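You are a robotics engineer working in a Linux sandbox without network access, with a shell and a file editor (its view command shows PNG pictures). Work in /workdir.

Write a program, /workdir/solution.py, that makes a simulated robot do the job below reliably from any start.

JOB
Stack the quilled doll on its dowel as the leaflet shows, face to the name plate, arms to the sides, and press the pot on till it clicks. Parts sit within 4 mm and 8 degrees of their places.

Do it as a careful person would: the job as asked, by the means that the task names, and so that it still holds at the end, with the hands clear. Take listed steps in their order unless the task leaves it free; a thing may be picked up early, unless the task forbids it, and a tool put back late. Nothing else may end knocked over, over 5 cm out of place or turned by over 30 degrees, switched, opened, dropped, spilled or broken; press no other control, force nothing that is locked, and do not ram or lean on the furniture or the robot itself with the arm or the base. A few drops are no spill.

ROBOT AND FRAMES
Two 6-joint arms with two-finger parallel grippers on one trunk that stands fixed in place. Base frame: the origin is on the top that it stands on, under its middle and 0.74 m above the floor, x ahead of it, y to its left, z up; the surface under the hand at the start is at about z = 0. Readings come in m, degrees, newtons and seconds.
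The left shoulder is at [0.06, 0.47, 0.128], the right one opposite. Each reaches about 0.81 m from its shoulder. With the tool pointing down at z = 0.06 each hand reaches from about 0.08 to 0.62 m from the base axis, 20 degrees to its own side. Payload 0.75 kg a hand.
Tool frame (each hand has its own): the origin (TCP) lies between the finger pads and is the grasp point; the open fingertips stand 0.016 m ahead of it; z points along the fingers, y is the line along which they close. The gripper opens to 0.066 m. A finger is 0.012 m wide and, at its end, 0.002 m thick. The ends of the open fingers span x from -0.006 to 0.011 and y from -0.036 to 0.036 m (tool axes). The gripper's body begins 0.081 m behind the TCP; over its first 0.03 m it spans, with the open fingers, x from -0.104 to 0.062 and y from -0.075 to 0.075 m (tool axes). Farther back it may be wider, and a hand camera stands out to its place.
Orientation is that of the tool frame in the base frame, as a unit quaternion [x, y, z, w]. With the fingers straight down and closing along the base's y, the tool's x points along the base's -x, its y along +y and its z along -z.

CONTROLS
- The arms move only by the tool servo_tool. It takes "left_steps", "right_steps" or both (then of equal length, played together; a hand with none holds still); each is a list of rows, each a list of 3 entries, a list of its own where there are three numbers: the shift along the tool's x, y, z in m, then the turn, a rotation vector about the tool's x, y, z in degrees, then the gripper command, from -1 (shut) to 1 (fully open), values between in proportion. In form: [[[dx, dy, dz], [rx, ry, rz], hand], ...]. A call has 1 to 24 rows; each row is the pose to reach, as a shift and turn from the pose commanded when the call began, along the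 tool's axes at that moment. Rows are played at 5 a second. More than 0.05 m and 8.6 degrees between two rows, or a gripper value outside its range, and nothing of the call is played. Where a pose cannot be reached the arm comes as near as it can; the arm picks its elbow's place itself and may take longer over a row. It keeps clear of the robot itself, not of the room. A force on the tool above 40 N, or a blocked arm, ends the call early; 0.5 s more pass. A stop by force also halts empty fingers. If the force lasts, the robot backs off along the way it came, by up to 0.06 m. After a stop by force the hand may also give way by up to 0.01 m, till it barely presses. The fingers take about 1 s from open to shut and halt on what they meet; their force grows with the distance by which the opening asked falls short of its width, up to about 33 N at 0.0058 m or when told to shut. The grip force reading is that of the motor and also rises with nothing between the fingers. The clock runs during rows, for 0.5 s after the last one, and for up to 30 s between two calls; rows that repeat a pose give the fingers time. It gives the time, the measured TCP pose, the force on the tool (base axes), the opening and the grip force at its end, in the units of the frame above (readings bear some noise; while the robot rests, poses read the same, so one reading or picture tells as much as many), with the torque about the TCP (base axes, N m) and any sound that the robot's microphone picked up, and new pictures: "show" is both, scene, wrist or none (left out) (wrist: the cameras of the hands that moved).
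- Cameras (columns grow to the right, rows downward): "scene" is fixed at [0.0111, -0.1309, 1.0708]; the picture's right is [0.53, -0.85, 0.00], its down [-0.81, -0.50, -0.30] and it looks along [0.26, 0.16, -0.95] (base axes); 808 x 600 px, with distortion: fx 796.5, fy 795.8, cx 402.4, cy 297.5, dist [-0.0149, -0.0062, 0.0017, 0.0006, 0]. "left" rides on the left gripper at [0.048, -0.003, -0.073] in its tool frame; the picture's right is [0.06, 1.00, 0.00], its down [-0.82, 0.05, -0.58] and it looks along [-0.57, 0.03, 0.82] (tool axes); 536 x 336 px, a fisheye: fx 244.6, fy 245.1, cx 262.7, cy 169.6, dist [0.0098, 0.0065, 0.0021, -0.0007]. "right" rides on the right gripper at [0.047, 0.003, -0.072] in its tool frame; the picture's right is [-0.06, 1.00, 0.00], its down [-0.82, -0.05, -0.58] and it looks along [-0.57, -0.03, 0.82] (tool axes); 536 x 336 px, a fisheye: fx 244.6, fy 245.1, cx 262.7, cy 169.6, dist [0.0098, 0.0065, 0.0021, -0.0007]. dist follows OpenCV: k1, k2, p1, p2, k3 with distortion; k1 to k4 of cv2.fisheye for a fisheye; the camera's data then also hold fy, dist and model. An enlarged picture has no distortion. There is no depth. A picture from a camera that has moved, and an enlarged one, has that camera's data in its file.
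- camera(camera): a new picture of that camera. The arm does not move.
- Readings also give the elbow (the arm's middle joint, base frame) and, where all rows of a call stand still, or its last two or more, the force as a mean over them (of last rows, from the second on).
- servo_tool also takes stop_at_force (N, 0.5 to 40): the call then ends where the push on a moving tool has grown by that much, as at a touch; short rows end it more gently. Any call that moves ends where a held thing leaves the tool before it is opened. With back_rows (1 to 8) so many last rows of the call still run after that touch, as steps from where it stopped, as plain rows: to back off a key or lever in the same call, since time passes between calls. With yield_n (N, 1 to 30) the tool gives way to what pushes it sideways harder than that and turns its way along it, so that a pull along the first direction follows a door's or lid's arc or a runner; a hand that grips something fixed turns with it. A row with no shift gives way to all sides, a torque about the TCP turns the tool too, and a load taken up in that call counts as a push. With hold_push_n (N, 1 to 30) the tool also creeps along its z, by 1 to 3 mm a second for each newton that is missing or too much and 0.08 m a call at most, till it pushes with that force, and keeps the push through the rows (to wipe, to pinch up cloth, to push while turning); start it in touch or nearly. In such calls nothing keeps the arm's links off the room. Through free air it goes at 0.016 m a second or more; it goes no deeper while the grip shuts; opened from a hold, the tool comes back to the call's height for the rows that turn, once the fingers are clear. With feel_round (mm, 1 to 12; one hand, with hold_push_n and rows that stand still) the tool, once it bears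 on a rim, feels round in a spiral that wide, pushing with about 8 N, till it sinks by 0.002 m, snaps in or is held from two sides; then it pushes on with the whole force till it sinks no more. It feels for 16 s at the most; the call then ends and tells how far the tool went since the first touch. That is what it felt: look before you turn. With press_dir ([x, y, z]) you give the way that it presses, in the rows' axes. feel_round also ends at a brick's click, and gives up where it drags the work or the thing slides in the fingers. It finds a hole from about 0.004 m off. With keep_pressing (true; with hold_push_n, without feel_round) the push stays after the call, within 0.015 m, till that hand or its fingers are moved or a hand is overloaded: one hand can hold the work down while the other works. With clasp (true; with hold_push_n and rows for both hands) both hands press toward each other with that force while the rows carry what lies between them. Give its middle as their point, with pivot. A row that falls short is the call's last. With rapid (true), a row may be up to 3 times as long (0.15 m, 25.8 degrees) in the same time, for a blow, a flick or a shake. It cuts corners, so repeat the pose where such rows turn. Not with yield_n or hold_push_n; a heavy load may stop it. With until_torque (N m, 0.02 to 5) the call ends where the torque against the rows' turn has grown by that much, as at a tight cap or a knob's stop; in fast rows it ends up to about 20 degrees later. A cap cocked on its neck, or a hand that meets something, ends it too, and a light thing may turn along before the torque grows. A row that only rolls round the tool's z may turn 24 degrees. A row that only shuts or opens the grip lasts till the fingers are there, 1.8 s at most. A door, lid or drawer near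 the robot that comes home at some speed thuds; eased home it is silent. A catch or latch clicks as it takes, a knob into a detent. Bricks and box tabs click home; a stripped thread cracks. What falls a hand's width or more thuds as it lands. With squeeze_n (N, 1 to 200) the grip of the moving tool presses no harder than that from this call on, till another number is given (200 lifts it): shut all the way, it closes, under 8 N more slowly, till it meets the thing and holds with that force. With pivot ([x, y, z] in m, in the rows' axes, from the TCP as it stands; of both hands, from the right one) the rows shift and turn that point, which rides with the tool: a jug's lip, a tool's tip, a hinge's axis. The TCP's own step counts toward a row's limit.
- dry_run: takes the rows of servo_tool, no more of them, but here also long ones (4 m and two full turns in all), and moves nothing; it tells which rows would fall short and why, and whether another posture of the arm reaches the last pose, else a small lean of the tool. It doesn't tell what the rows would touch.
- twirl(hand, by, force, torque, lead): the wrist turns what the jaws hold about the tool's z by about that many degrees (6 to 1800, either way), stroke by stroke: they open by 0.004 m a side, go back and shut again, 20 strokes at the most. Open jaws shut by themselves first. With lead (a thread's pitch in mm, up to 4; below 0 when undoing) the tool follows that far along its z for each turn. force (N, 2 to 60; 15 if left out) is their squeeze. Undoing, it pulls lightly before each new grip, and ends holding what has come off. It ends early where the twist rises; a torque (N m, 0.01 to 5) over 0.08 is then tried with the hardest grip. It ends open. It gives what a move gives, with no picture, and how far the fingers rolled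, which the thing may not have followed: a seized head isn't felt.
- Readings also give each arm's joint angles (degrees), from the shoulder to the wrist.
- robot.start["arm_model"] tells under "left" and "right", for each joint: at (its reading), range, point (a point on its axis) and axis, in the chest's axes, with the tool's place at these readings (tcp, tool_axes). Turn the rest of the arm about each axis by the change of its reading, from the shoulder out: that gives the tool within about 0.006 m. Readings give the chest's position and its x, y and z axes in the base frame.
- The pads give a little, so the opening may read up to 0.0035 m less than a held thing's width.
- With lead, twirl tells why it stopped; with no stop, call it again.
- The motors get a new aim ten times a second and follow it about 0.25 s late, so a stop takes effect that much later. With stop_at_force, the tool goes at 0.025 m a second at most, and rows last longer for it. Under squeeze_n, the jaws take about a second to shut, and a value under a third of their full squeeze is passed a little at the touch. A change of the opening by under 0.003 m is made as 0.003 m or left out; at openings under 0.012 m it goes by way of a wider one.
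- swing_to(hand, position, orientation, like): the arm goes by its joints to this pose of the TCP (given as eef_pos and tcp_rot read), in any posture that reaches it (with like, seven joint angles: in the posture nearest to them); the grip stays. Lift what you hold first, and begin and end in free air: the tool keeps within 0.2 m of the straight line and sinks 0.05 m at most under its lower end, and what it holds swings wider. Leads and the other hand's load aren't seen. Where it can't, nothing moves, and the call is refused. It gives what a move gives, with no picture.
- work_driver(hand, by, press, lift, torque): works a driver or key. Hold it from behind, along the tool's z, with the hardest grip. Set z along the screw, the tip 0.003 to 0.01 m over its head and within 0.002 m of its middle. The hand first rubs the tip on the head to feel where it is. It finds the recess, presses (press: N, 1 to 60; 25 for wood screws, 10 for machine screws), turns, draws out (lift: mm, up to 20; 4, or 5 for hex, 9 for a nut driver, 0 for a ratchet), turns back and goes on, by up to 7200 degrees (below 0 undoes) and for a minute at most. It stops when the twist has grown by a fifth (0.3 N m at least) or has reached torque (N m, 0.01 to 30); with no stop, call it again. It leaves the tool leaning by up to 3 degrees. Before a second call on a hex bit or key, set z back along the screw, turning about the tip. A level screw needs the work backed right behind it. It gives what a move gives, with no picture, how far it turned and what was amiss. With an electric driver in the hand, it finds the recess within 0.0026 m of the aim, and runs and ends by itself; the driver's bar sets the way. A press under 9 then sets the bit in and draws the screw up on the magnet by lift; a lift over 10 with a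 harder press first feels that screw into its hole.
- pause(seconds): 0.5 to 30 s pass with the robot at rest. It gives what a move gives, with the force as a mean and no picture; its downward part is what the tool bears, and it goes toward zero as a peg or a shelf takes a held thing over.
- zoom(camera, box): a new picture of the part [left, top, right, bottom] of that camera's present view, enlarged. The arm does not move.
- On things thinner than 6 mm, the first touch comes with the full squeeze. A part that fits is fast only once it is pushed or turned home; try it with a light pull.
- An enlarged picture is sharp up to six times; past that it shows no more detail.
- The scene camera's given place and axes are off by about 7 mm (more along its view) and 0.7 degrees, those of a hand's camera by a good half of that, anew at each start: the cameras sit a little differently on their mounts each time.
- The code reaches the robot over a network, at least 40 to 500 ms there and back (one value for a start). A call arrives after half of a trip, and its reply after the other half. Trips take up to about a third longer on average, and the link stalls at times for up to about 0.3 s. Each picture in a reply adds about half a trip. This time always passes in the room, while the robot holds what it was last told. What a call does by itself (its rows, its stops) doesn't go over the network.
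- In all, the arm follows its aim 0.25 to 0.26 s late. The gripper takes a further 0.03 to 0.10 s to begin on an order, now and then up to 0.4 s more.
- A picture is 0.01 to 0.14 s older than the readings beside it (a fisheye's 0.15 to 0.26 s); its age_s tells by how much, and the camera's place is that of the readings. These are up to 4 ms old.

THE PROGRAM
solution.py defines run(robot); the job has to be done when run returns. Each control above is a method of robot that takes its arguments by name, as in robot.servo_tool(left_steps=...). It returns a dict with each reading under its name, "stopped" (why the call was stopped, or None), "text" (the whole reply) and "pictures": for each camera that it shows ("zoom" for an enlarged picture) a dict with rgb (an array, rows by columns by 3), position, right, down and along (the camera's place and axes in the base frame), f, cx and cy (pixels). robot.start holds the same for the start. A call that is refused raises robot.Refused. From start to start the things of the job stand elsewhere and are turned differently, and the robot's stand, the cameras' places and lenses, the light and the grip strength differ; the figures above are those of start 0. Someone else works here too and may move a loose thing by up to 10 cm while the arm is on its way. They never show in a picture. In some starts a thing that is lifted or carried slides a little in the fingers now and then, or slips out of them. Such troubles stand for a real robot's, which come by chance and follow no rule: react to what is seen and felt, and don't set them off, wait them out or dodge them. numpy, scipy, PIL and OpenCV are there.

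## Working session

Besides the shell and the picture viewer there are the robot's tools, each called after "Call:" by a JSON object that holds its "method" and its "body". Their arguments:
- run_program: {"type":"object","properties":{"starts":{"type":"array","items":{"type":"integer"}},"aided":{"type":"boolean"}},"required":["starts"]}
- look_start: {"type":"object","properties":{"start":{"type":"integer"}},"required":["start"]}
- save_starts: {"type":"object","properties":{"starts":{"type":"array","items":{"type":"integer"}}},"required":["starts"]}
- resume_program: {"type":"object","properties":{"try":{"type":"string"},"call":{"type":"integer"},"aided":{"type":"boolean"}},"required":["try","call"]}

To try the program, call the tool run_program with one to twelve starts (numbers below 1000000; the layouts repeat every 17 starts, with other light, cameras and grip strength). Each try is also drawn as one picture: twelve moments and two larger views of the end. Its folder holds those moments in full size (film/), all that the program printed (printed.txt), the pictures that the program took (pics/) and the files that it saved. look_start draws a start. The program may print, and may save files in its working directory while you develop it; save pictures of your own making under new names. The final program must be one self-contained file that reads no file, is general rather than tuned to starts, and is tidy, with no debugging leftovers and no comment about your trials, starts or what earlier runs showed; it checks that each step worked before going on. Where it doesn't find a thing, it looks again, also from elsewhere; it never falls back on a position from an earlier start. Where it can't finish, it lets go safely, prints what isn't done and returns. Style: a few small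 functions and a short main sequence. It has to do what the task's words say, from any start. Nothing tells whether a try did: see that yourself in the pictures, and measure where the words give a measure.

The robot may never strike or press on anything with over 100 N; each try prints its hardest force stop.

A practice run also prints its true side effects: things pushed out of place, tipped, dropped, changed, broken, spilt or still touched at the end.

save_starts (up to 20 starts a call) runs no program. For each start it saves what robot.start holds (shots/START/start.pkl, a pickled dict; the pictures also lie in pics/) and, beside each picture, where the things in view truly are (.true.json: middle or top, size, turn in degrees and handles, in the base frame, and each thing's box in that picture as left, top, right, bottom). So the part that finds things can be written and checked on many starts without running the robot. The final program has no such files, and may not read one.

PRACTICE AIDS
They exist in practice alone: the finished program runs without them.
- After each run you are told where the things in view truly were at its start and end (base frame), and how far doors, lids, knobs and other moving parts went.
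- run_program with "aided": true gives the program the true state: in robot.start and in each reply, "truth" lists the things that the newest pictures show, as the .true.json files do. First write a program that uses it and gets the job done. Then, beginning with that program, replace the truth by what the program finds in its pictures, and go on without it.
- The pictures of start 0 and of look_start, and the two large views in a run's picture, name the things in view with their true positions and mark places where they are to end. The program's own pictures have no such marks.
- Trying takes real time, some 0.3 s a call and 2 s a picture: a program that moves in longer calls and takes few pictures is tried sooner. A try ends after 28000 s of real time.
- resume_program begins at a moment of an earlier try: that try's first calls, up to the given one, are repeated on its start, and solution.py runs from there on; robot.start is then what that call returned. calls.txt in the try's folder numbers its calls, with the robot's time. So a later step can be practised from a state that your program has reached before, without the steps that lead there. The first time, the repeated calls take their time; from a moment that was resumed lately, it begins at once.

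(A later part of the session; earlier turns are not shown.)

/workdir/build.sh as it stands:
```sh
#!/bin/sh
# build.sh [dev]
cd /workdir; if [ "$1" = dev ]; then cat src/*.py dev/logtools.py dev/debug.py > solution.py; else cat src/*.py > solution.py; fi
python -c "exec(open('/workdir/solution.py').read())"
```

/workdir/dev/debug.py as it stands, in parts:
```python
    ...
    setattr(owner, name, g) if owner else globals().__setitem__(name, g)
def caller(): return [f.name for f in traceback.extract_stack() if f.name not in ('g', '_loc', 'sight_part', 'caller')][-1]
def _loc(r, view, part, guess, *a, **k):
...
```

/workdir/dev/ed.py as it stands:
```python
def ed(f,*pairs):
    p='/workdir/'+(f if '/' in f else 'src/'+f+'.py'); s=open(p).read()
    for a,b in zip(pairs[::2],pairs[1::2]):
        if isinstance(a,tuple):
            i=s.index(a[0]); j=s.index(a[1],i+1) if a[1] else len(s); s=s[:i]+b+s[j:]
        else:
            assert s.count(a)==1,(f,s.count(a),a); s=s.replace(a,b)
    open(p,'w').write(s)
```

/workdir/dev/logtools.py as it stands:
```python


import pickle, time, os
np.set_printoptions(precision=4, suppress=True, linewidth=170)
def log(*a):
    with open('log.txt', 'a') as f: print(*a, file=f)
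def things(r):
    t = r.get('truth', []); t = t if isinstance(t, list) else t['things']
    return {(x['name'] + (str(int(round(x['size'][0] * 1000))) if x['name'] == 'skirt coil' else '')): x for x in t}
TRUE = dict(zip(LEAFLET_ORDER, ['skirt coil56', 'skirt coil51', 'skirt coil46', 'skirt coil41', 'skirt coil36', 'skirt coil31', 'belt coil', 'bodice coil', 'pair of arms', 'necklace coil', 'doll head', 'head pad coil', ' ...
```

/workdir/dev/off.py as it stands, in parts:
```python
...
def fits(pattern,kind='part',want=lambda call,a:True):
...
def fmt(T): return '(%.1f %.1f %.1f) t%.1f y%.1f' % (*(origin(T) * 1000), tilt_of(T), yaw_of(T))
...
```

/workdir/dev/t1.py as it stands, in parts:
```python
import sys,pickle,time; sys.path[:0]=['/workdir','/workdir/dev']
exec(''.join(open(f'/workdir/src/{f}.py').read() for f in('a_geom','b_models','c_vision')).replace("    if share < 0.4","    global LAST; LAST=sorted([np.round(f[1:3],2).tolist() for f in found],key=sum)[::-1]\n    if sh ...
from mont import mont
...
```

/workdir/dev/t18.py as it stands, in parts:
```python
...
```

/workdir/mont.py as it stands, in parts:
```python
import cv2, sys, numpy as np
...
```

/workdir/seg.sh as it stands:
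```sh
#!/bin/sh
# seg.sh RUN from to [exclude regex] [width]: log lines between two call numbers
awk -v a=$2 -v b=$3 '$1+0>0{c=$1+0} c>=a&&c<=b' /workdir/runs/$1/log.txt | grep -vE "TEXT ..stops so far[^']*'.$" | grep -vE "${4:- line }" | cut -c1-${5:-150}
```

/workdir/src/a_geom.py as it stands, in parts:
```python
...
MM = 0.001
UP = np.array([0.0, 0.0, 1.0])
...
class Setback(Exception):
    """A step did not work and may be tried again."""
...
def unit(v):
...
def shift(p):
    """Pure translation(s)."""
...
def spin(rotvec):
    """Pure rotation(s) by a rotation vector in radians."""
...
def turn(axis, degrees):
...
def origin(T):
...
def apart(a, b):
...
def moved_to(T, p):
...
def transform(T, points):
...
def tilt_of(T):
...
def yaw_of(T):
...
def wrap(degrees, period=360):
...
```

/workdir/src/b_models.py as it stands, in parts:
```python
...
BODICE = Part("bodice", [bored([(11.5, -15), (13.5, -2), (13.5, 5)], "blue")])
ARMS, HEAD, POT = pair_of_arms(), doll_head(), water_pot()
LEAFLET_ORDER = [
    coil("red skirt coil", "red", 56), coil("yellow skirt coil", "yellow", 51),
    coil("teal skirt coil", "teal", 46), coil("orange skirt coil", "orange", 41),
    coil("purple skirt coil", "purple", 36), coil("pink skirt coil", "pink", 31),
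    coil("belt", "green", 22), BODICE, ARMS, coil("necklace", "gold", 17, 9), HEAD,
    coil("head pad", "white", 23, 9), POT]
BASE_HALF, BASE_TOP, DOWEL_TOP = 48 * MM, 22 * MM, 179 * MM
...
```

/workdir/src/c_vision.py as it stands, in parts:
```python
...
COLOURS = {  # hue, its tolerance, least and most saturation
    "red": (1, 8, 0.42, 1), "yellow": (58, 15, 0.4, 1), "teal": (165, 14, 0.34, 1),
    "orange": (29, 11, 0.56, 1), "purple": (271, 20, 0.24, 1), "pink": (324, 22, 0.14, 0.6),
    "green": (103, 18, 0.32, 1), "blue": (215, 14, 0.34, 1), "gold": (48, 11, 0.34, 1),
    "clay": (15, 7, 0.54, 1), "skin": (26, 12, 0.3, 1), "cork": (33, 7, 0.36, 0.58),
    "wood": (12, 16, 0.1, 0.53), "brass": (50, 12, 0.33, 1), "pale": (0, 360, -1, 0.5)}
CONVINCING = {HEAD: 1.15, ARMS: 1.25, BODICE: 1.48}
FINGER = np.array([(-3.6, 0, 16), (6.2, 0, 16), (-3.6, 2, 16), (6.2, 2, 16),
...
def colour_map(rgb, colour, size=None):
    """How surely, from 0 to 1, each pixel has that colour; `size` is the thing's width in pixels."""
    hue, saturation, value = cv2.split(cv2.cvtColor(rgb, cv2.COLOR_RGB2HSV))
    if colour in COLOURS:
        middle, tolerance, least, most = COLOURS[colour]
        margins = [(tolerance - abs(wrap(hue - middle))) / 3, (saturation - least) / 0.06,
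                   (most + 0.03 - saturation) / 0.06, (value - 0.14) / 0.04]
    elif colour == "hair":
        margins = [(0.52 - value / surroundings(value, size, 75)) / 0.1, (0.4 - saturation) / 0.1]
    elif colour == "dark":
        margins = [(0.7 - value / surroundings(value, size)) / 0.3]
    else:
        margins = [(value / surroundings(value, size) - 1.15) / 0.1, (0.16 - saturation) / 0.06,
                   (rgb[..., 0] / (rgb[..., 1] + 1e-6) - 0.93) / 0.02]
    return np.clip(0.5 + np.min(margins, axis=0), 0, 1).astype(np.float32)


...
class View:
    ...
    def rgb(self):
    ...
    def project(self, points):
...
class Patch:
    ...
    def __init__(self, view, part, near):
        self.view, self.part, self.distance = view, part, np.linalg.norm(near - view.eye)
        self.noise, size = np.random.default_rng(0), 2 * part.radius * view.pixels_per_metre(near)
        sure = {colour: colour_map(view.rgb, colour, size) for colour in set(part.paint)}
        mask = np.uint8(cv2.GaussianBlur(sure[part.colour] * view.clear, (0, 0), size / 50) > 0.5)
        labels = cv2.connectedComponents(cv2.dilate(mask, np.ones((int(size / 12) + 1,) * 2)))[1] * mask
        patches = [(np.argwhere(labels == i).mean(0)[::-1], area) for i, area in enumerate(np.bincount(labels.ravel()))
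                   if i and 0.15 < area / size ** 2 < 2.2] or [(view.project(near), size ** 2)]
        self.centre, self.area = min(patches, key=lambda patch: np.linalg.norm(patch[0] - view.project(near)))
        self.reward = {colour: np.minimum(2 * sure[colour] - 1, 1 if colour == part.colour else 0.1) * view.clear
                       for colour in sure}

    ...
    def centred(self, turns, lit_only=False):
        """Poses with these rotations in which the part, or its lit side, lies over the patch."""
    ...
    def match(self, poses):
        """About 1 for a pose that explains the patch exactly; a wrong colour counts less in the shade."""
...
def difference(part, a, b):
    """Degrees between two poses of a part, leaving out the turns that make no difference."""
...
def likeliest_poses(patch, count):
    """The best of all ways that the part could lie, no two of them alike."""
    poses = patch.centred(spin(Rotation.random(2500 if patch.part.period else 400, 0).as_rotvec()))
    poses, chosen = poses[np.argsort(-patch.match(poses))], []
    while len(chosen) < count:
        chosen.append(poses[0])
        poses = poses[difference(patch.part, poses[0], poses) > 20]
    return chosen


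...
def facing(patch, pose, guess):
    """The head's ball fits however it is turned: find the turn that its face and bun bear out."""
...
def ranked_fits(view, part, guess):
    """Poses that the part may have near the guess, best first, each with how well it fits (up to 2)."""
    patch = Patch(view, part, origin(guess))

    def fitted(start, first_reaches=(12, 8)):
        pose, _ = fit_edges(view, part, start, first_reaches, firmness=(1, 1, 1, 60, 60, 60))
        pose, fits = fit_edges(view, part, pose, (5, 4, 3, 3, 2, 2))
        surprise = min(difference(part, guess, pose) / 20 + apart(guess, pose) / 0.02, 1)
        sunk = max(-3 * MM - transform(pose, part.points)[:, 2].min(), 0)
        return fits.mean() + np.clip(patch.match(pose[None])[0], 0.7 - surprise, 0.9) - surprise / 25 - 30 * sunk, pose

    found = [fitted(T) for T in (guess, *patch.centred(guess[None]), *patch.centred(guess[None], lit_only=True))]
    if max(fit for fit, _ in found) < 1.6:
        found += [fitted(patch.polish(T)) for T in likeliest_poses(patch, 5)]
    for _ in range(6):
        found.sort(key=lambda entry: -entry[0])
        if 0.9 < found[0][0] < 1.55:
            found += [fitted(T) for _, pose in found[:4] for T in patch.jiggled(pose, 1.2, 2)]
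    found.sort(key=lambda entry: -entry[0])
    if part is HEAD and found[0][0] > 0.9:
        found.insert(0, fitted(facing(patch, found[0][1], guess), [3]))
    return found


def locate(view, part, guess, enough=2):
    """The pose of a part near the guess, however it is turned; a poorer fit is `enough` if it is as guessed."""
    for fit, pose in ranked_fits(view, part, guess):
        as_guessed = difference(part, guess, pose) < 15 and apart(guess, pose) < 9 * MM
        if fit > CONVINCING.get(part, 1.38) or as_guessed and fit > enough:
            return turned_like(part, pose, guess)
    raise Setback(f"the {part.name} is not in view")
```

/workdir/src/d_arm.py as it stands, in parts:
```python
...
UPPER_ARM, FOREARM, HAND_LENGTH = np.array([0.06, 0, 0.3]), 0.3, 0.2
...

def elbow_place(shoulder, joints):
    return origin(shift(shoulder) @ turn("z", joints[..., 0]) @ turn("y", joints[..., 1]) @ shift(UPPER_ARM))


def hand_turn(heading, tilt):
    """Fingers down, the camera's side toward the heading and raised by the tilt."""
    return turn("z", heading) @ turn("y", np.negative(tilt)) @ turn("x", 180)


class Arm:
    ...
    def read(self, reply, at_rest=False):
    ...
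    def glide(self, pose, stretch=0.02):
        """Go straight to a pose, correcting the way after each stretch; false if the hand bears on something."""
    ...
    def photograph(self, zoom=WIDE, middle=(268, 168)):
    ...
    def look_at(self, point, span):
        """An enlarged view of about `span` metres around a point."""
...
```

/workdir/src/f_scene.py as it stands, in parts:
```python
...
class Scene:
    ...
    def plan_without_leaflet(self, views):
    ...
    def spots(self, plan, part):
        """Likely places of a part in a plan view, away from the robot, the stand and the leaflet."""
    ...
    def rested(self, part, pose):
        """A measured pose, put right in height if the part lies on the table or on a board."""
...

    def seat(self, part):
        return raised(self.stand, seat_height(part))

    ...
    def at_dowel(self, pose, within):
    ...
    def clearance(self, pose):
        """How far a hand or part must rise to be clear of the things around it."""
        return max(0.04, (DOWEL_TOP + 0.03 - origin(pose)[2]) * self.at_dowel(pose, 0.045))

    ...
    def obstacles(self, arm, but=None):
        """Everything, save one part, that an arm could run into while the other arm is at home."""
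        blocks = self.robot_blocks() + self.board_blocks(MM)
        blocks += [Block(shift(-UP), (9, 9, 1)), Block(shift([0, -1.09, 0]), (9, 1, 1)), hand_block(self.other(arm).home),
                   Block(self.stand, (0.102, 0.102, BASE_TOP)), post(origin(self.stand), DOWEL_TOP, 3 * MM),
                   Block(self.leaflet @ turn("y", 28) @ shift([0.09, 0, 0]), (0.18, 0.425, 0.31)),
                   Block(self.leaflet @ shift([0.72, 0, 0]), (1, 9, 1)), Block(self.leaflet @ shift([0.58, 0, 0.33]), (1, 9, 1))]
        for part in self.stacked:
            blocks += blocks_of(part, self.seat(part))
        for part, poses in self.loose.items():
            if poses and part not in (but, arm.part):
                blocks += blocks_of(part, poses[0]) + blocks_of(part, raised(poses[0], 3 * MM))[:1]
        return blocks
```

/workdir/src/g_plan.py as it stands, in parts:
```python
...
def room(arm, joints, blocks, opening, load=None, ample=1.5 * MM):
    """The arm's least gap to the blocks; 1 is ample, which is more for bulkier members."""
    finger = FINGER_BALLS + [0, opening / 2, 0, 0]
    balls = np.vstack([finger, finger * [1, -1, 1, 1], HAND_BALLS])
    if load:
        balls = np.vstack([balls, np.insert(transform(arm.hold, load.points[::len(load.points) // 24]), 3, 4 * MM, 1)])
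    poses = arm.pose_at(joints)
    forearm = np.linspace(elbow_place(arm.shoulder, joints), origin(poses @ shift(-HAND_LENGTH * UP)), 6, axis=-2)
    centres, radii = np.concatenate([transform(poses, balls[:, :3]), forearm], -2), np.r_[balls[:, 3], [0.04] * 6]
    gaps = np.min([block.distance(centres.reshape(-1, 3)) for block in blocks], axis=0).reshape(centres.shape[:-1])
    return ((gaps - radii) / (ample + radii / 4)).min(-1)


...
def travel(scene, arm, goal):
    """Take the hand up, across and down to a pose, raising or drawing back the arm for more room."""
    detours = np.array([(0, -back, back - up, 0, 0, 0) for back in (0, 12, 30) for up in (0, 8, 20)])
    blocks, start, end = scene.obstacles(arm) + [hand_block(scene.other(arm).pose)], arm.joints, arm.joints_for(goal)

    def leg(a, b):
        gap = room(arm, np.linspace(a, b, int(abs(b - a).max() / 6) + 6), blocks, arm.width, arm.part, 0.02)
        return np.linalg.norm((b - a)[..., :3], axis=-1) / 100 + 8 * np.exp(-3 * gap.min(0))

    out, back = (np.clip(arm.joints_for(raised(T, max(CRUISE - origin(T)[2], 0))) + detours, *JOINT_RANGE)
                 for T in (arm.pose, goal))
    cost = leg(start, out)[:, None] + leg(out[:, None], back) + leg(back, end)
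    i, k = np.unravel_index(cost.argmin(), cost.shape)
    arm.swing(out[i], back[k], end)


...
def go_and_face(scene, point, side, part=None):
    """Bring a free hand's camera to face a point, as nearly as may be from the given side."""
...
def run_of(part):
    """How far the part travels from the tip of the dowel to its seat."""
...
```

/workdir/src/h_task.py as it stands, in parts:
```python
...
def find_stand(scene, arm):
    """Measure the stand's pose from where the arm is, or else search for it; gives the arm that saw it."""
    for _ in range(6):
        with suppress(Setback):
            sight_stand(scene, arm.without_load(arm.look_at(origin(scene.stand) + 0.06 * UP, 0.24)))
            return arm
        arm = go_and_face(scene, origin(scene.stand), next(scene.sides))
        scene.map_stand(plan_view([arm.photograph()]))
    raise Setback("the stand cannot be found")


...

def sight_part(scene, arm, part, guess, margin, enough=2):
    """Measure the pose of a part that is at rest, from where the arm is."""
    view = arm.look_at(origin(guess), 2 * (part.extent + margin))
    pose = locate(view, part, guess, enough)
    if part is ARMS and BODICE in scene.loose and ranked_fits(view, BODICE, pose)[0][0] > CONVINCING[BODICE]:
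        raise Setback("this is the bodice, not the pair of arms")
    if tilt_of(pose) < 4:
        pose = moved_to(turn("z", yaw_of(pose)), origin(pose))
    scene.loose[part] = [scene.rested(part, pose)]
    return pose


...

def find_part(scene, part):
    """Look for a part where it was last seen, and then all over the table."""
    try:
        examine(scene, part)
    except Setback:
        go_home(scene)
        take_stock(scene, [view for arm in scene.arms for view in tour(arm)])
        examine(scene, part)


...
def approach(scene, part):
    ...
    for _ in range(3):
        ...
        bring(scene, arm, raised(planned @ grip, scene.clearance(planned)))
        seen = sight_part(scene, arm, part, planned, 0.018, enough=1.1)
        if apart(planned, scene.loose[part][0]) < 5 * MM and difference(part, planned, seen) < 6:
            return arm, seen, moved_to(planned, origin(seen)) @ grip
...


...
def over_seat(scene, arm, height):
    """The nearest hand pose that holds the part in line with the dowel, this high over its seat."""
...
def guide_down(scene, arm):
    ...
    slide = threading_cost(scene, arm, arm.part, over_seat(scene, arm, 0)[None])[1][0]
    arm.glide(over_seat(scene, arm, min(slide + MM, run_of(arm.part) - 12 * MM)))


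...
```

View /workdir/v/a.png

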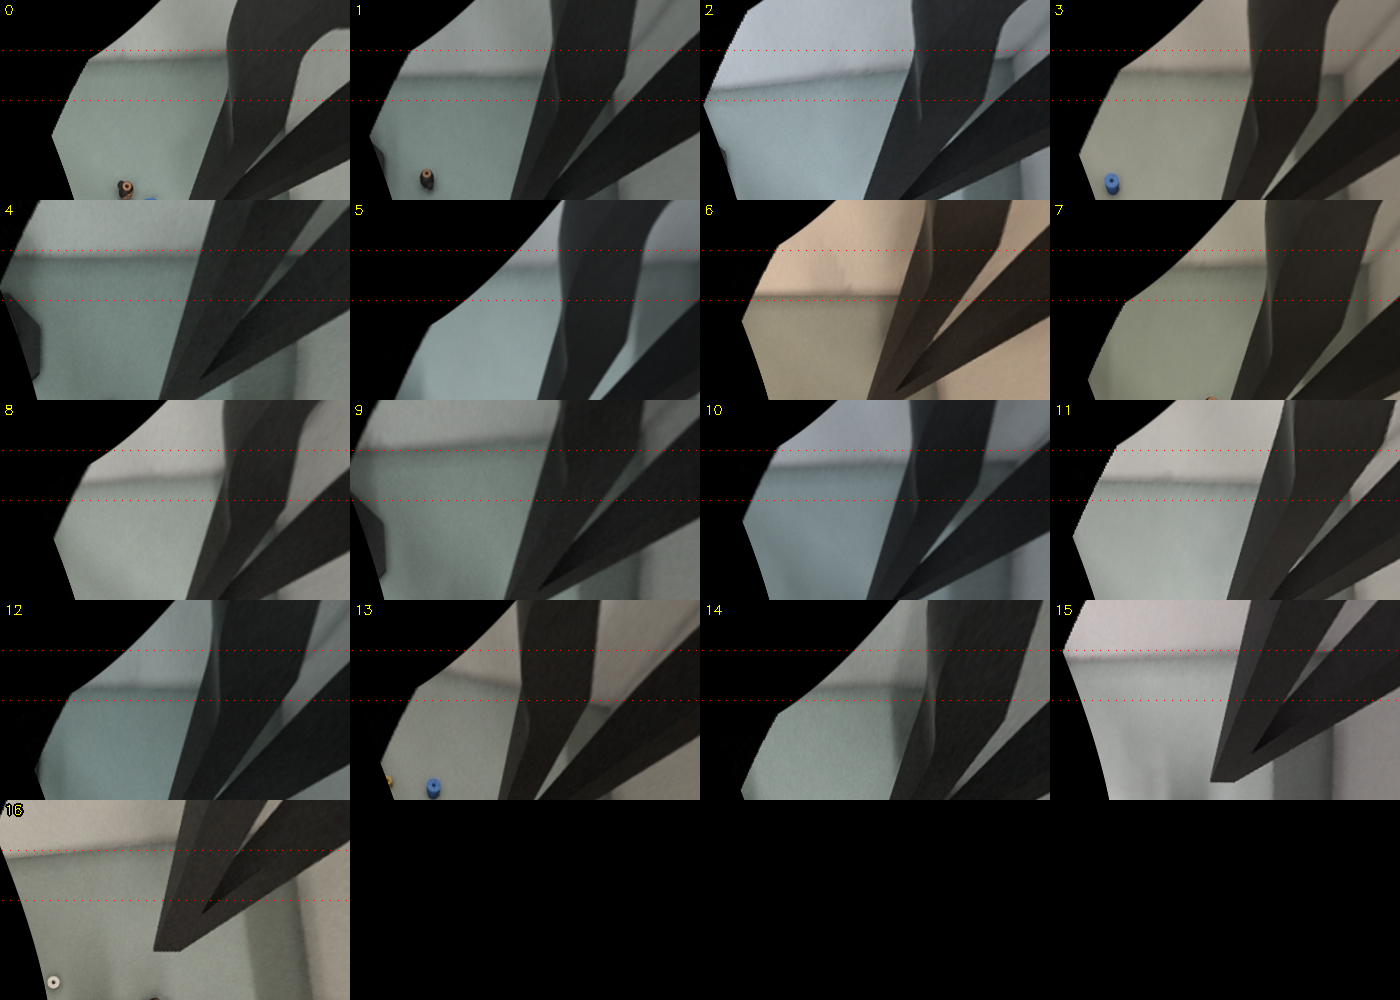

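```bash
cd /workdir && ./seg.sh 019_start10 510 587 'zzz' 125 | grep -vE "^5(1[2-9]|2[0-9]|4[6-9]|5[0-9]) +line"; echo; grep -B16 -A3 "MISSED TIP" runs/019_start3/log.txt | cut -c1-130
```

```text
512   approach (242.6 -255.9 14.4) t5.4 y-0.1 share 0.77 fit [1.65] [ 241 -258   13] t0 y-153
520   measure_hold (244.3 -255.9 52.7) t2.0 y0.5 share 0.74 fit [1.63] [ 242 -258   52] t2 y-153
      hold [-1.8 -0.1 13.1] axis [35.   0.5] w 0.016 15.4
524   stand (238.5 -20.4 2.0) t0.0 y-178.1 tilt 0.3 share 0.68 [237 -22  90] t0 y-178
525   measure_hold (263.3 -90.5 202.9) t1.2 y-68.7 share 0.81 fit [1.7] [262 -93 202] t1 y138
      hold [-1.7 -0.  12.8] axis [35.8  0. ] w 0.016 15.7
528   measure_hold (237.8 -20.7 202.1) t0.6 y-68.7 share 0.79 fit [1.7] [236 -23 202] t1 y138
      hold [-1.7 -0.1 12.8] axis [35.2  0.2] w 0.016 15.8
530      line z199.9 err [-0.5 -0.1 -1. ] F [-3.1, -9.8, -3.3] 0.016
531      line z194.9 err [-0.2  1.   1.1] F [0.5, 2.1, 4.3] 0.016
532      line z190.9 err [0.2 1.4 1.5] F [0.9, 3.7, 5.0] 0.016
533      line z186.9 err [0.3 1.2 1. ] F [0.9, 4.7, 5.3] 0.016
535   measure_hold (238.3 -19.6 176.2) t1.0 y-68.7 share 0.71 fit [1.61] [237 -22 175] t1 y138
      hold [-1.6 -0.1 12.7] axis [34.8  0.3] w 0.016 16.0
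536      line z173.3 err [ 0.1 -0.4  2. ] F [1.5, 4.1, 4.7] 0.016
537      line z159.0 err [0.  0.5 0.2] F [2.0, 4.4, 5.0] 0.016
538      line z144.6 err [ 0.3 -0.1  0.4] F [1.4, 5.2, 6.2] 0.016
539 ## TURNED pair of arms 92.0 91.0
539 ## MOVED necklace coil [0.236, -0.024, 0.133] [0.237, -0.022, 0.129] 1
540 ## TURNED pair of arms 91.0 88.0
540      line z161.3 err [-0.6  1.  -2.9] F [4.4, 10.1, -1.1] 0.0252
541      line z209.0 err [ 0.  -1.5 -0.3] F [0.1, 0.4, -5.3] 0.0252
543   is_seated (238.0 -19.4 130.1) t0.5 y-178.1 share 0.66 fit [1.45] [236 -22 128] t0 y126
  SEATED necklace ([-0.5, 1.1, 0.6], 0.5) t=1220
543 STATE 10
543 PLAN head pick 0.03 right tilt 14 heading 160 [  37.   25.   96.  -13.   48. -139.]
548   approach (470.8 -209.9 18.0) t1.0 y-160.1 share 0.61 fit [1.18] [ 472 -209   13] t0 y-160
558   measure_hold (470.0 -210.3 53.0) t2.2 y-159.4 share 0.62 fit [1.51] [ 471 -210   49] t2 y-160
      hold [1.4 0.1 9. ] axis [14.1 -0.5] w 0.0268 15.1
562   stand (237.1 -20.0 0.9) t0.0 y-178.3 tilt 0.5 share 0.69 [236 -22  90] t0 y-178
563   measure_hold (220.1 3.1 219.1) t1.7 y-177.4 share 0.57 fit [1.47] [223   2 218] t2 y-178
      hold [1.3 0.1 9.1] axis [13.9 -0.5] w 0.0268 15.0
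564      line z215.5 err [  3.7   2.1 -10.8] F [3.9, 17.6, 3.8] 0.0268
565      line z215.5 err [-0.9 -1.1 -0.4] F [5.2, 13.9, 2.1] 0.0268
567   measure_hold (234.5 -21.4 207.3) t0.5 y-178.1 share 0.58 fit [1.48] [238 -23 206] t0 y-179
      hold [1.4 0.1 9.1] axis [13.9 -0.6] w 0.0268 14.9
568      line z208.5 err [0.1 0.2 2.3] F [2.4, 13.0, 4.5] 0.0268
569      line z204.5 err [0.3 0.3 0.6] F [3.4, 13.9, 4.3] 0.0268
570      line z200.6 err [0.  0.  0.2] F [4.0, 13.1, 3.5] 0.0268
571      line z196.0 err [ 1.  -0.5  0.7] F [4.4, 13.2, 4.3] 0.0268
572      line z191.5 err [ 1.  -0.2  1.1] F [4.3, 12.2, 4.2] 0.0268
574   measure_hold (236.9 -20.1 184.7) t0.5 y176.6 share 0.53 fit [1.42] [240 -21 183] t0 y-179
      hold [1.6 0.2 8.6] axis [14.6 -0.8] w 0.0268 15.2
575      line z173.7 err [ 1.  -0.5 -3. ] F [5.0, 14.4, 2.5] 0.0268
576      line z154.8 err [ 1.5 -0.8  0.6] F [5.9, 15.0, 2.7] 0.0268
578      line z178.2 err [0.2 1.4 3.3] F [-0.8, -5.4, -4.3] 0.0358
579      line z221.4 err [-0.6 -0.4 -5.1] F [-2.1, -6.7, -6.1] 0.0358
581   is_seated (236.9 -19.9 147.8) t0.2 y-173.8 share 0.60 fit [1.49] [240 -21 145] t0 y-173
  SEATED head ([-0.1, 0.1, 1.8], 4.5) t=1334
587   is_seated (236.8 -19.0 147.7) t1.1 y-173.0 share 0.59 fit [1.47] [240 -21 145] t0 y-173
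Traceback (most recent call last):
  File "solution.py", line 1593, in run
    try: (resumed if RESUME else _run)(Spy())
         ~~~~~~~~~~~~~~~~~~~~~~~~~~~~~^^^^^^^
  File "solution.py", line 1494, in run
    build_doll(scene)
    ~~~~~~~~~~^^^^^^^
  File "solution.py", line 1477, in build_doll
    add_part(scene, part)
    ~~~~~~~~^^^^^^^^^^^^^
  File "solution.py", line 1568, in add_part
    def add_part(scene, part): dump_state(scene); _add(scene, part)
                                                  ~~~~^^^^^^^^^^^^^
  File "solution.py", line 1532, in g
    try: r = f(*a, **k)
             ~^^^^^^^^^
  File "solution.py", line 1468, in add_part
    if is_done(scene, arm, part):
       ~~~~~~~^^^^^^^^^^^^^^^^^^
  File "solution.py", line 1449, in is_done
    return is_seated(scene, arm, HEAD, within=12)
  File "solution.py", line 1538, in g
    if after: after(r, *a, **k)
              ~~~~~^^^^^^^^^^^^
TypeError: <lambda>() got an unexpected keyword argument 'within'

real time 1354 cpu 83 mem 667

      hold [-2.4  0.2 12.2] axis [47.9 -0.2] w 0.0298 13.9
397   stand (320.1 -45.4 2.5) t0.0 y-176.6 tilt 0.1 share 0.79 [314 -44  90] t0 y-176
398   measure_hold (367.0 -78.7 222.9) t1.2 y-7.9 share 0.81 fit [1.71] [361 -78 222] t1 y108
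      hold [-2.4  0.2 12.2] axis [47.6 -0.2] w 0.0298 13.4
399      line z210.5 err [ 3.5 -1.3 -4.3] F [5.3, -16.4, 3.0] 0.0298
400      line z210.5 err [ 0.4  1.3 -0.2] F [3.4, -12.0, 0.8] 0.0298
402   measure_hold (322.4 -45.1 201.0) t0.3 y-7.2 share 0.80 fit [1.7] [317 -44 201] t0 y109
      hold [-2.5  0.2 12.3] axis [47.4 -0.1] w 0.0298 13.7
403      line z203.7 err [ 0.  -0.2  2.5] F [1.5, -6.7, 3.3] 0.0298
404      line z199.7 err [0.6 0.2 2.1] F [1.9, -4.4, 4.1] 0.0298
405      line z198.0 err [-0.7  0.6 -0.5] F [1.7, -5.4, 4.0] 0.0298
406      line z194.2 err [ 0.2 -0.7  1.3] F [0.6, -4.2, 4.1] 0.0298
407      line z190.5 err [1.1 1.  3.4] F [-2.5, 15.3, -2.6] 0.0298
408      line z186.7 err [ 2.5 -0.5  4.5] F [2.3, -6.8, 9.6] 0.0298
410   measure_hold (324.2 -46.8 183.5) t18.4 y-8.1 share 0.81 fit [1.64] [319 -46 182] t18 y110
      hold [-1.3  0.2 11.2] axis [66.9  0.2] w 0.0298 14.0
!! MISSED TIP (-2.6 0.8 180.1) t18.5 y168.5
411      line z204.3 err [-3.5 -0.1 -3.8] F [-2.8, 13.1, -4.2] 0.0298
412      line z217.7 err [-0.1  0.2 -7.4] F [0.6, -2.7, -4.2] 0.0298
413      line z231.0 err [-0.5 -1.  -1.2] F [-0.7, 2.0, -5.6] 0.0298
```

```bash
cd /workdir && python - <<'EOF'
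exec(open('/workdir/dev/ed.py').read())
ed('c_vision','''        margins = [(tolerance - abs(wrap(hue - middle))) / 3, (saturation - least) / 0.06,''','''        glare = 0.4 * np.maximum(value - 0.85, 0)
        margins = [(tolerance - abs(wrap(hue - middle))) / 3, (saturation + glare - least) / 0.06,''',
'''75)) / 0.1, (0.4 - saturation) / 0.1]''','''75)) / 0.1, (0.4 - saturation) / 0.1,
                   np.maximum(warmth - 0.95, 0.12 - value) / 0.03]''',
'''                   (rgb[..., 0] / (rgb[..., 1] + 1e-6) - 0.93) / 0.02]''','''                   (warmth - 0.93) / 0.02]''',
'''    if colour in COLOURS:''','''    warmth = rgb[..., 0] / (rgb[..., 1] + 1e-6)
    if colour in COLOURS:''',
'''    for _ in range(6):
        found.sort''','''    if part is ARMS:
        found += [fitted(T) for T in max(found, key=lambda entry: entry[0])[1] @ turn("y", range(15, 360, 15))]
    for _ in range(6):
        found.sort''',
'''        if fit > CONVINCING.get(part, 1.38) or as_guessed and fit > enough:''','''        if fit > CONVINCING.get(part, 1.38) and apart(guess, pose) < 0.035 or as_guessed and fit > enough:''')
ed('d_arm',('def elbow_place','def hand_turn'),'''def elbow_places(shoulder, joints):
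    """The bend at the top of the upper arm, and the elbow joint."""
    upper_arm = shift(shoulder) @ turn("z", joints[..., 0]) @ turn("y", joints[..., 1])
    return transform(upper_arm, np.array([UPPER_ARM * UP, UPPER_ARM]))


''')
ed('g_plan',('    forearm = np.linspace','    gaps = '),'''    elbow = elbow_places(arm.shoulder, joints)
    forearm = np.linspace(elbow[..., 1, :], origin(poses @ shift(-HAND_LENGTH * UP)), 6, axis=-2)
    centres = np.concatenate([transform(poses, balls[:, :3]), elbow, forearm], -2)
    radii = np.r_[balls[:, 3], [0.05] * 2, [0.04] * 6]
''','for back in (0, 12, 30)','for back in (-14, 0, 12, 30)')
ed('f_scene','shift([0, -1.09, 0])','shift([0, -1.125, 0])','''        return max(0.04, (DOWEL_TOP + 0.03 - origin(pose)[2]) * self.at_dowel(pose, 0.045))''','''        height = origin(pose)[2]
        return max(0.04, DOWEL_TOP + 0.03 - height) if self.at_dowel(pose, 0.045) else 0.04 * (height < 0.06)''')
ed('h_task','''    arm.glide(over_seat(scene, arm, min(slide + MM, run_of(arm.part) - 12 * MM)))''','''    least = 1.5 * MM if arm.part.period else 5 * MM  # keeps the fingertips off the part below
    arm.glide(over_seat(scene, arm, np.clip(slide + MM, least, run_of(arm.part) - 12 * MM)))''')
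EOF
python dev/t18.py '019_start*' 8:476,15:355,14:94,14:659,10:574,10:567
```

```text
019_10:567 measure_hold head guess (234.4 -21.4 207.2) t0.3 y-178.2 true ([0.238, -0.023, 0.206], 0, -179.0) 57
   1.48 match 0.98 (234.5 -21.4 207.3) t0.5 y-178.1
   1.48 match 0.98 (234.5 -21.4 207.3) t0.5 y-178.1
019_10:574 measure_hold head guess (236.8 -20.0 184.2) t0.3 y-178.4 true ([0.24, -0.021, 0.183], 0, -179.0) 57
   1.45 match 0.98 (236.7 -20.0 184.7) t1.0 y-178.6
   1.45 match 0.98 (236.7 -20.0 184.7) t1.0 y-178.6
019_14:94 examine head guess (212.5 -339.0 13.0) t0.0 y-0.0 true ([0.206, -0.339, 0.013], 139, 18.0) 57
   1.51 match 0.98 (206.0 -340.4 17.6) t138.2 y17.7
   1.52 match 0.97 (206.0 -340.1 17.2) t138.4 y18.1
019_14:659 approach head guess (282.9 -38.4 15.1) t40.4 y-19.5 true ([0.277, -0.036, 0.013], 41, -20.0) 57
   1.49 match 0.88 (283.4 -36.0 17.1) t40.2 y-19.5
   1.49 match 0.88 (283.4 -36.0 17.0) t40.4 y-19.5
019_15:355 is_seated orange skirt coil guess (204.9 -40.8 59.2) t0.0 y173.0 true ([0.207, -0.04, 0.059], 0, -92.0) 8
   0.83 match 0.15 (205.0 -40.1 62.0) t2.8 y173.1
   0.68 match 0.57 (203.5 -40.6 61.5) t66.3 y-166.2
019_8:476 examine pair of arms guess (339.3 -149.3 21.0) t48.9 y21.1 true ([0.343, -0.146, 0.026], 0, -162.0) 79
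   1.54 match 0.98 (341.4 -148.7 11.8) t0.6 y-162.3
   1.54 match 0.98 (341.4 -148.7 11.8) t0.6 y-162.3
```

View /workdir/v/a.png

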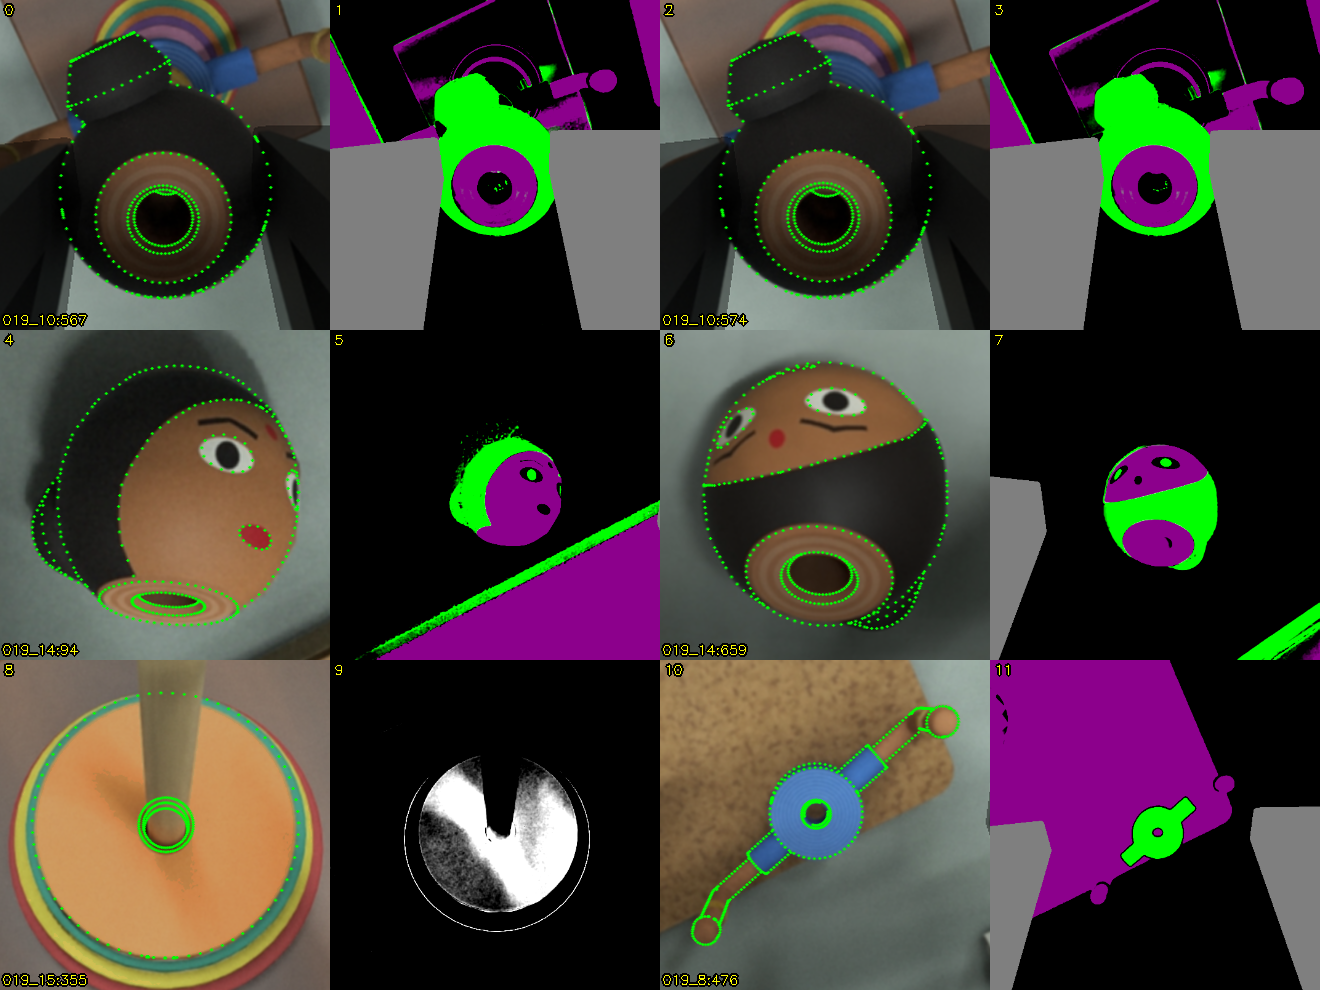

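```bash
cd /workdir && python - <<'EOF'
exec(open('/workdir/dev/ed.py').read())
ed('c_vision','''        glare = 0.4 * np.maximum(value - 0.85, 0)
''','','saturation + glare','saturation',
'''        found.insert(0, fitted(facing(patch, found[0][1], guess), [3]))''','''        fit, pose = fitted(facing(patch, found[0][1], guess), [3])
        if fit > found[0][0] or difference(HEAD, found[0][1], pose) > 10:
            found.insert(0, (fit, pose))''')
EOF
cat > dev/t22.py <<'EOF'
exec(open('/workdir/dev/off.py').read())
S={7:[],8:[]}
for n,v,a in fits('01[79]_*','part',lambda c,a:a[0] in(7,8) and a[4]=='examine' and a[2] is not None and np.linalg.norm(origin(a[2])-a[3]['centre'])<0.025):
    g=shift(origin(a[2])); S[a[0]].append([ranked_fits(v,p,g)[0][0] for p in (BODICE,ARMS)])
for k in S: s=np.array(S[k]); print(LEAFLET_ORDER[k].name,len(s),'bodice fit',np.percentile(s[:,0],[0,10,50,90,100]).round(2),'arms fit',np.percentile(s[:,1],[0,10,50,90,100]).round(2),'diff',np.percentile(s[:,0]-s[:,1],[0,10,50,90,100]).round(2))
EOF
cat > dev/t23.py <<'EOF'
exec(open('/workdir/dev/off.py').read())
F=[];Tt=[]
for n,v,a in fits('01[79]_*','part',lambda c,a:a[0]==10 and a[4]=='examine' and a[3]):
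    R=[r for r in ranked_fits(v,HEAD,shift(origin(a[1]))) if apart(r[1],a[1])<0.035] or [(0,a[1])]; f,T=R[0]
    if np.linalg.norm(origin(a[1])-a[3]['centre'])<0.025:
        Tt.append(f)
        if abs(tilt_of(T)-a[3]['tilt'])>6 or f<1.3: print(n,'%.2f'%f,fmt(T),a[3]['tilt'])
    else: F.append(max(r[0] for r in R))
print('true',len(Tt),np.sort(Tt)[:8].round(2),np.median(Tt),'false',len(F),np.sort(F)[-6:].round(2))
EOF
python dev/t22.py > /tmp/t22.txt 2>&1 & python dev/t23.py; wait; cat /tmp/t22.txt
```

```text
017_0:595 1.17 (368.2 -55.5 4.0) t90.0 y-65.1 90
017_0:792 1.36 (366.5 -65.3 148.5) t178.7 y-70.9 0
019_14:119 0.77 (212.6 -338.7 15.5) t1.8 y2.5 139
019_14:123 0.75 (206.6 -340.1 16.7) t138.7 y17.4 139
019_15:103 0.70 (307.0 -181.5 21.0) t0.0 y-0.0 0
019_15:601 1.46 (308.7 -171.6 23.2) t139.1 y-105.6 0
true 32 [0.7  0.75 0.77 1.17 1.36 1.42 1.43 1.45] 1.5027169957917415 false 51 [0.73 0.74 0.8  0.8  0.95 1.  ]
bodice 17 bodice fit [1.6  1.62 1.69 1.79 1.81] arms fit [0.44 0.78 1.06 1.17 1.23] diff [0.46 0.48 0.66 0.87 1.25]
pair of arms 26 bodice fit [1.08 1.15 1.32 1.51 1.59] arms fit [1.35 1.45 1.52 1.58 1.67] diff [-0.43 -0.37 -0.19  0.01  0.05]
```

```bash
cd /workdir && python dev/t18.py '01[79]_start*' 0:792,14:119,14:123,15:103,15:601,0:595 | cut -c1-150
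```

```text
017_0:595 examine head guess (366.5 -52.9 24.7) t84.1 y111.7 true ([0.36, -0.06, 0.017], 90, -66.0) 57
   1.28 match 0.97 (368.4 -55.6 3.8) t90.9 y116.6
   1.49 match 1.00 (361.8 -57.5 14.0) t91.0 y115.1
017_0:792 examine head guess (366.8 -59.8 147.1) t0.8 y108.4 true ([0.367, -0.069, 0.145], 0, 109.0) 56
   1.45 match 0.88 (366.6 -65.6 148.9) t1.0 y108.6
   1.42 match 0.88 (366.4 -65.0 148.1) t0.9 y109.2
019_14:119 examine head guess (212.5 -339.0 13.0) t0.0 y-0.0 true ([0.206, -0.339, 0.013], 139, 18.0) 8
   0.77 match -0.56 (212.6 -338.7 15.5) t1.8 y2.5
   0.59 match -0.63 (215.5 -339.0 19.7) t0.6 y0.7
019_14:123 examine head guess (215.5 -348.0 13.0) t0.0 y-0.0 true ([0.206, -0.339, 0.013], 139, 18.0) 8
   0.75 match 0.15 (206.6 -340.1 16.7) t138.7 y17.4
   0.74 match -0.64 (219.7 -348.0 13.4) t0.3 y-0.6
019_15:103 examine head guess (307.0 -181.5 21.0) t0.0 y-0.0 true ([0.312, -0.177, 0.021], 0, 78.0) 8
   0.70 match 0.00 (307.0 -181.5 21.0) t0.0 y-0.0
   0.57 match 0.00 (308.9 -183.1 21.2) t0.0 y-0.0
019_15:601 examine head guess (310.0 -180.0 21.0) t0.0 y-0.0 true ([0.312, -0.177, 0.021], 0, 78.0) 57
   1.46 match 0.97 (308.7 -171.6 23.2) t139.1 y-105.6
   1.47 match 0.96 (303.9 -172.4 28.6) t133.5 y-60.6
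```

View /workdir/v/a.png

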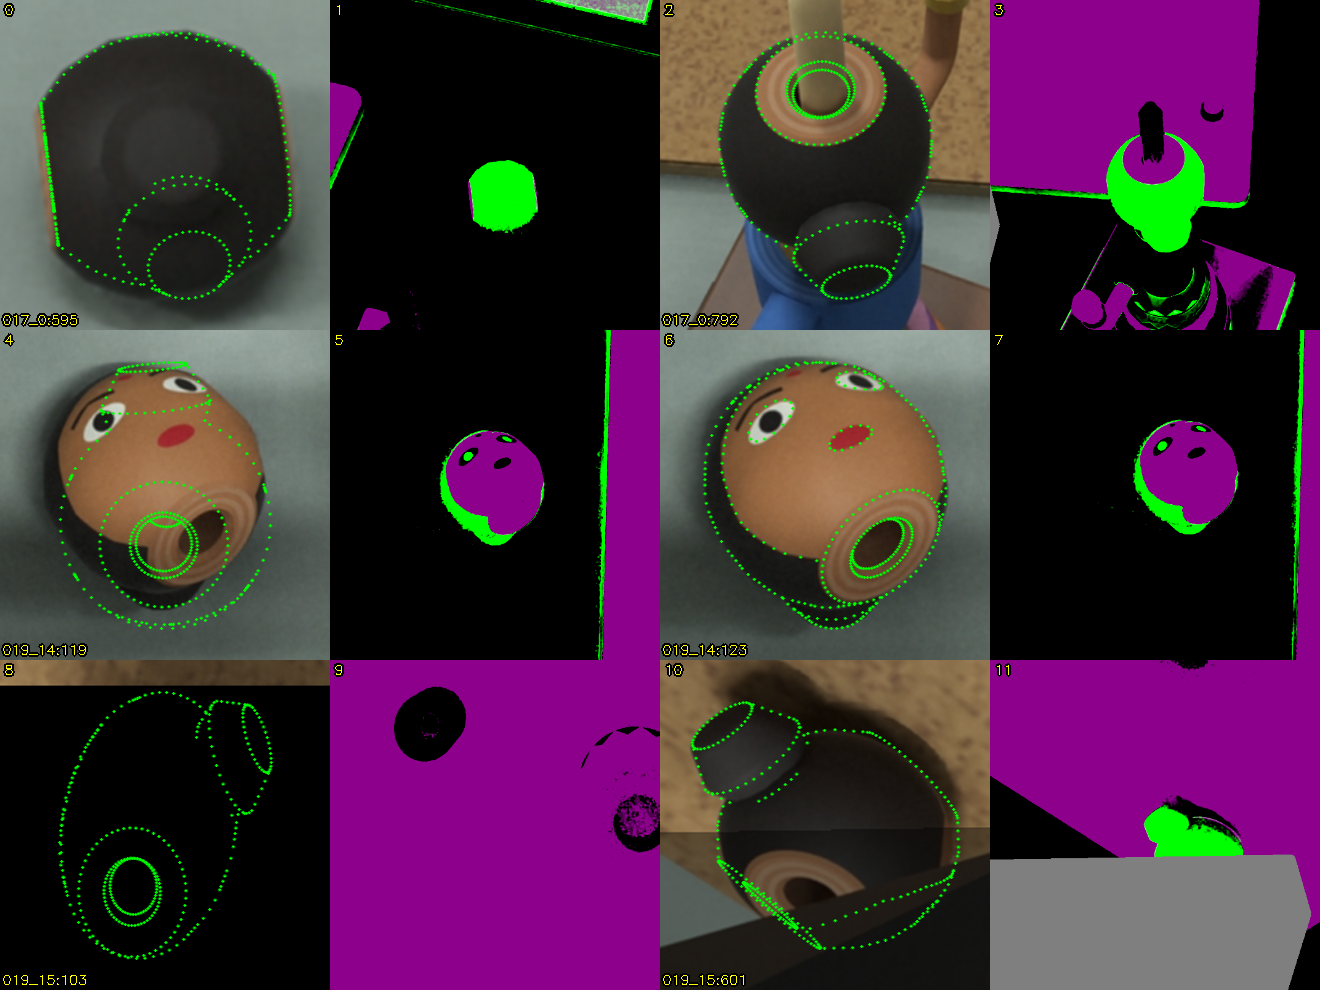

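```bash
cd /workdir && python - <<'EOF'
exec(open('/workdir/dev/ed.py').read())
ed('c_vision','if fit > found[0][0] or difference(HEAD, found[0][1], pose) > 10:','if fit > found[0][0] - 0.12 * (difference(HEAD, found[0][1], pose) > 10):',
'if i and 0.15 < area','if i and 0.05 < area',
'''        self.centre, self.area = min(patches, key=lambda patch: np.linalg.norm(patch[0] - view.project(near)))''',
'''        self.centre, self.area = min(patches, key=lambda patch: np.linalg.norm(patch[0] - expected) - patch[1] ** 0.5)''',
'or [(view.project(near), size ** 2)]','or [(expected, size ** 2)]',
'''        sure = {colour''','''        expected = view.project(near)
        sure = {colour''',
'CONVINCING = {HEAD: 1.15, ARMS: 1.25, BODICE: 1.48}','CONVINCING = {HEAD: 1.2, ARMS: 1.28}  # fits that identify these parts; plainer shapes need more',
'''    raise Setback(f"the {part.name} is not in view")
''','''    raise Setback(f"the {part.name} is not in view")


def blue_part_at(view, pose):
    """Tell the bodice from the pair of arms, whose middle looks much like it."""
    as_bodice, as_arms = (ranked_fits(view, part, pose)[0][0] for part in (BODICE, ARMS))
    return BODICE if as_bodice > as_arms + 0.25 else ARMS
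''')
ed('f_scene','''    def seat(self, part):''','''    def note(self, part, pose):
        """Record where a part has been seen; gives its pose, set level if it is nearly so."""
        if tilt_of(pose) < 4:
            pose = moved_to(turn("z", yaw_of(pose)), origin(pose))
        self.loose[part] = [self.rested(part, pose)]
        return pose

    def seat(self, part):''')
ed('h_task',('def sight_part(','def find_part'),'''def identify(scene, arm, part, spot):
    """Make sure that the part is at this spot, and see how it lies; the head is judged by its face."""
    view = arm.look_at(origin(spot), 2 * part.extent + 0.05)
    pose = locate(view, part, spot)
    if part.colour == "blue" and BODICE in scene.loose and blue_part_at(view, pose) is not part:
        raise Setback(f"this is not the {part.name}")
    scene.note(part, pose)
    if part is HEAD:
        arm = go_and_face(scene, origin(pose), unit(pose[:3, 0] + 1.2 * UP), HEAD)
        with suppress(Setback):
            scene.note(HEAD, locate(arm.look_at(origin(pose), 0.09), HEAD, pose))


def spots_around(scene, arm, part, guess):
    yield guess
    yield from scene.spots(scene.plan_without_leaflet([arm.photograph()]), part)


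def examine(scene, part):
    """Look closely at and around the places where the part may be, from two sides if need be."""
    for guess in scene.loose[part] * 2:
        arm = go_and_face(scene, origin(guess), next(scene.sides), part)
        for spot in spots_around(scene, arm, part, guess):
            with suppress(Setback):
                return identify(scene, arm, part, spot)
    raise Setback(f"the {part.name} cannot be found")


''','''        seen = sight_part(scene, arm, part, planned, 0.018, enough=1.1)
''','''        view = arm.look_at(origin(planned), 2 * part.extent + 0.036)
        seen = scene.note(part, locate(view, part, planned, enough=1.1))
''')
ed('dev/debug.py',"'sight_part', 'caller')","'identify', 'caller')")
EOF
./build.sh dev; cat dev/t5.py; python dev/t23.py
```

```text
exec(open('/workdir/dev/off.py').read())
ims=[]
for run in sys.argv[1:]:
    arms,views,TH=calibrated(run); sc=Scene(arms); t=time.time(); sc.map(views); print(run,'%.1fs'%(time.time()-t),[(origin(a.tool)*1000).round(1) for a in arms])
    for a in arms: a.joints=a.joints_for(a.home)
    print('  leaflet',origin(sc.leaflet@shift([.0965,0,0]))[:2]-TH['doll leaflet']['centre'][:2],wrap(yaw_of(sc.leaflet)-90-TH['doll leaflet']['yaw']).round(),'stand',origin(sc.stand)[:2]-TH['doll stand']['centre'][:2],wrap(yaw_of(sc.stand)+90-TH['doll stand']['yaw']).round(),len(sc.boards))
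    print('  ',{p.colour:[int(1000*np.linalg.norm(origin(T)[:2]-TH[TRUE[p]]['centre'][:2])) for T in sc.loose[p]] for p in LEAFLET_ORDER})
    sc.loose[ARMS]=[shift(np.array(TH[TRUE[ARMS]]['centre'])-[0,0,0.013])@turn('z',TH[TRUE[ARMS]]['yaw']-90)]; sc.loose[BODICE]=[shift(np.array(TH[TRUE[BODICE]]['centre'])+[0,0,0.005])]
    out=[];t=time.time()
    for p in LEAFLET_ORDER:
        T=sc.loose[p][0] if p.colour=='blue' else shift(TH[TRUE[p]]['centre'])@turn('z',TH[TRUE[p]]['yaw']-90)
        try:
            a,g=plan_grip(sc,p,T); c,r=threading_cost(sc,a,p,sc.seat(p)@turn('z',np.arange(0,360,p.period or 10))@g); out.append('%s %s %.1f/%.1f t%d s%d'%(p.colour,a.side[0],pick_cost(sc,a,p,(T@g)[None])[0],c.min(),np.degrees(np.arctan2(g[2,0],-g[2,2])).round(),r[c.argmin()]*1000))
            if p is HEAD: a.part,a.hold=p,inverse(g); t1=time.time(); h=resting_place(sc,a); out.append('REST %s %.1fs'%(origin(h),time.time()-t1)); a.part=None
        except Setback as e: out.append(str(e))
        sc.stacked.append(p); del sc.loose[p]
    print('  ',' | '.join(out),'%.1fs'%(time.time()-t))
017_0:792 1.36 (366.5 -65.3 148.5) t178.7 y-70.9 0
019_15:103 0.70 (307.0 -181.5 21.0) t0.0 y-0.0 0
019_15:601 1.46 (308.7 -171.6 23.2) t139.1 y-105.6 0
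true 32 [0.7  1.36 1.42 1.43 1.45 1.46 1.46 1.47] 1.5027169957917415 false 51 [0.74 0.8  0.8  0.95 1.   1.08]
```

```bash
cd /workdir && python - <<'EOF'
exec(open('/workdir/dev/ed.py').read())
ed('c_vision',('    poses = patch.centred(spin(Rotation.random','    while len(chosen)'),'''    turns = spin(Rotation.random(2400 if patch.part.period else 400, 0).as_rotvec())
    batches = [patch.centred(batch) for batch in turns.reshape(-1, 200, 4, 4)]
    poses, chosen = np.vstack(batches)[np.argsort(-np.hstack([patch.match(batch) for batch in batches]))], []
''')
EOF
./build.sh dev; python dev/t18.py '019_start*' 14:94 | cut -c1-100
```

```text
019_14:94 examine head guess (212.5 -339.0 13.0) t0.0 y-0.0 true ([0.206, -0.339, 0.013], 139, 18.0)
   1.52 match 0.97 (206.0 -340.1 17.2) t138.4 y18.1
   1.51 match 0.98 (206.0 -340.4 17.6) t138.1 y17.7
```

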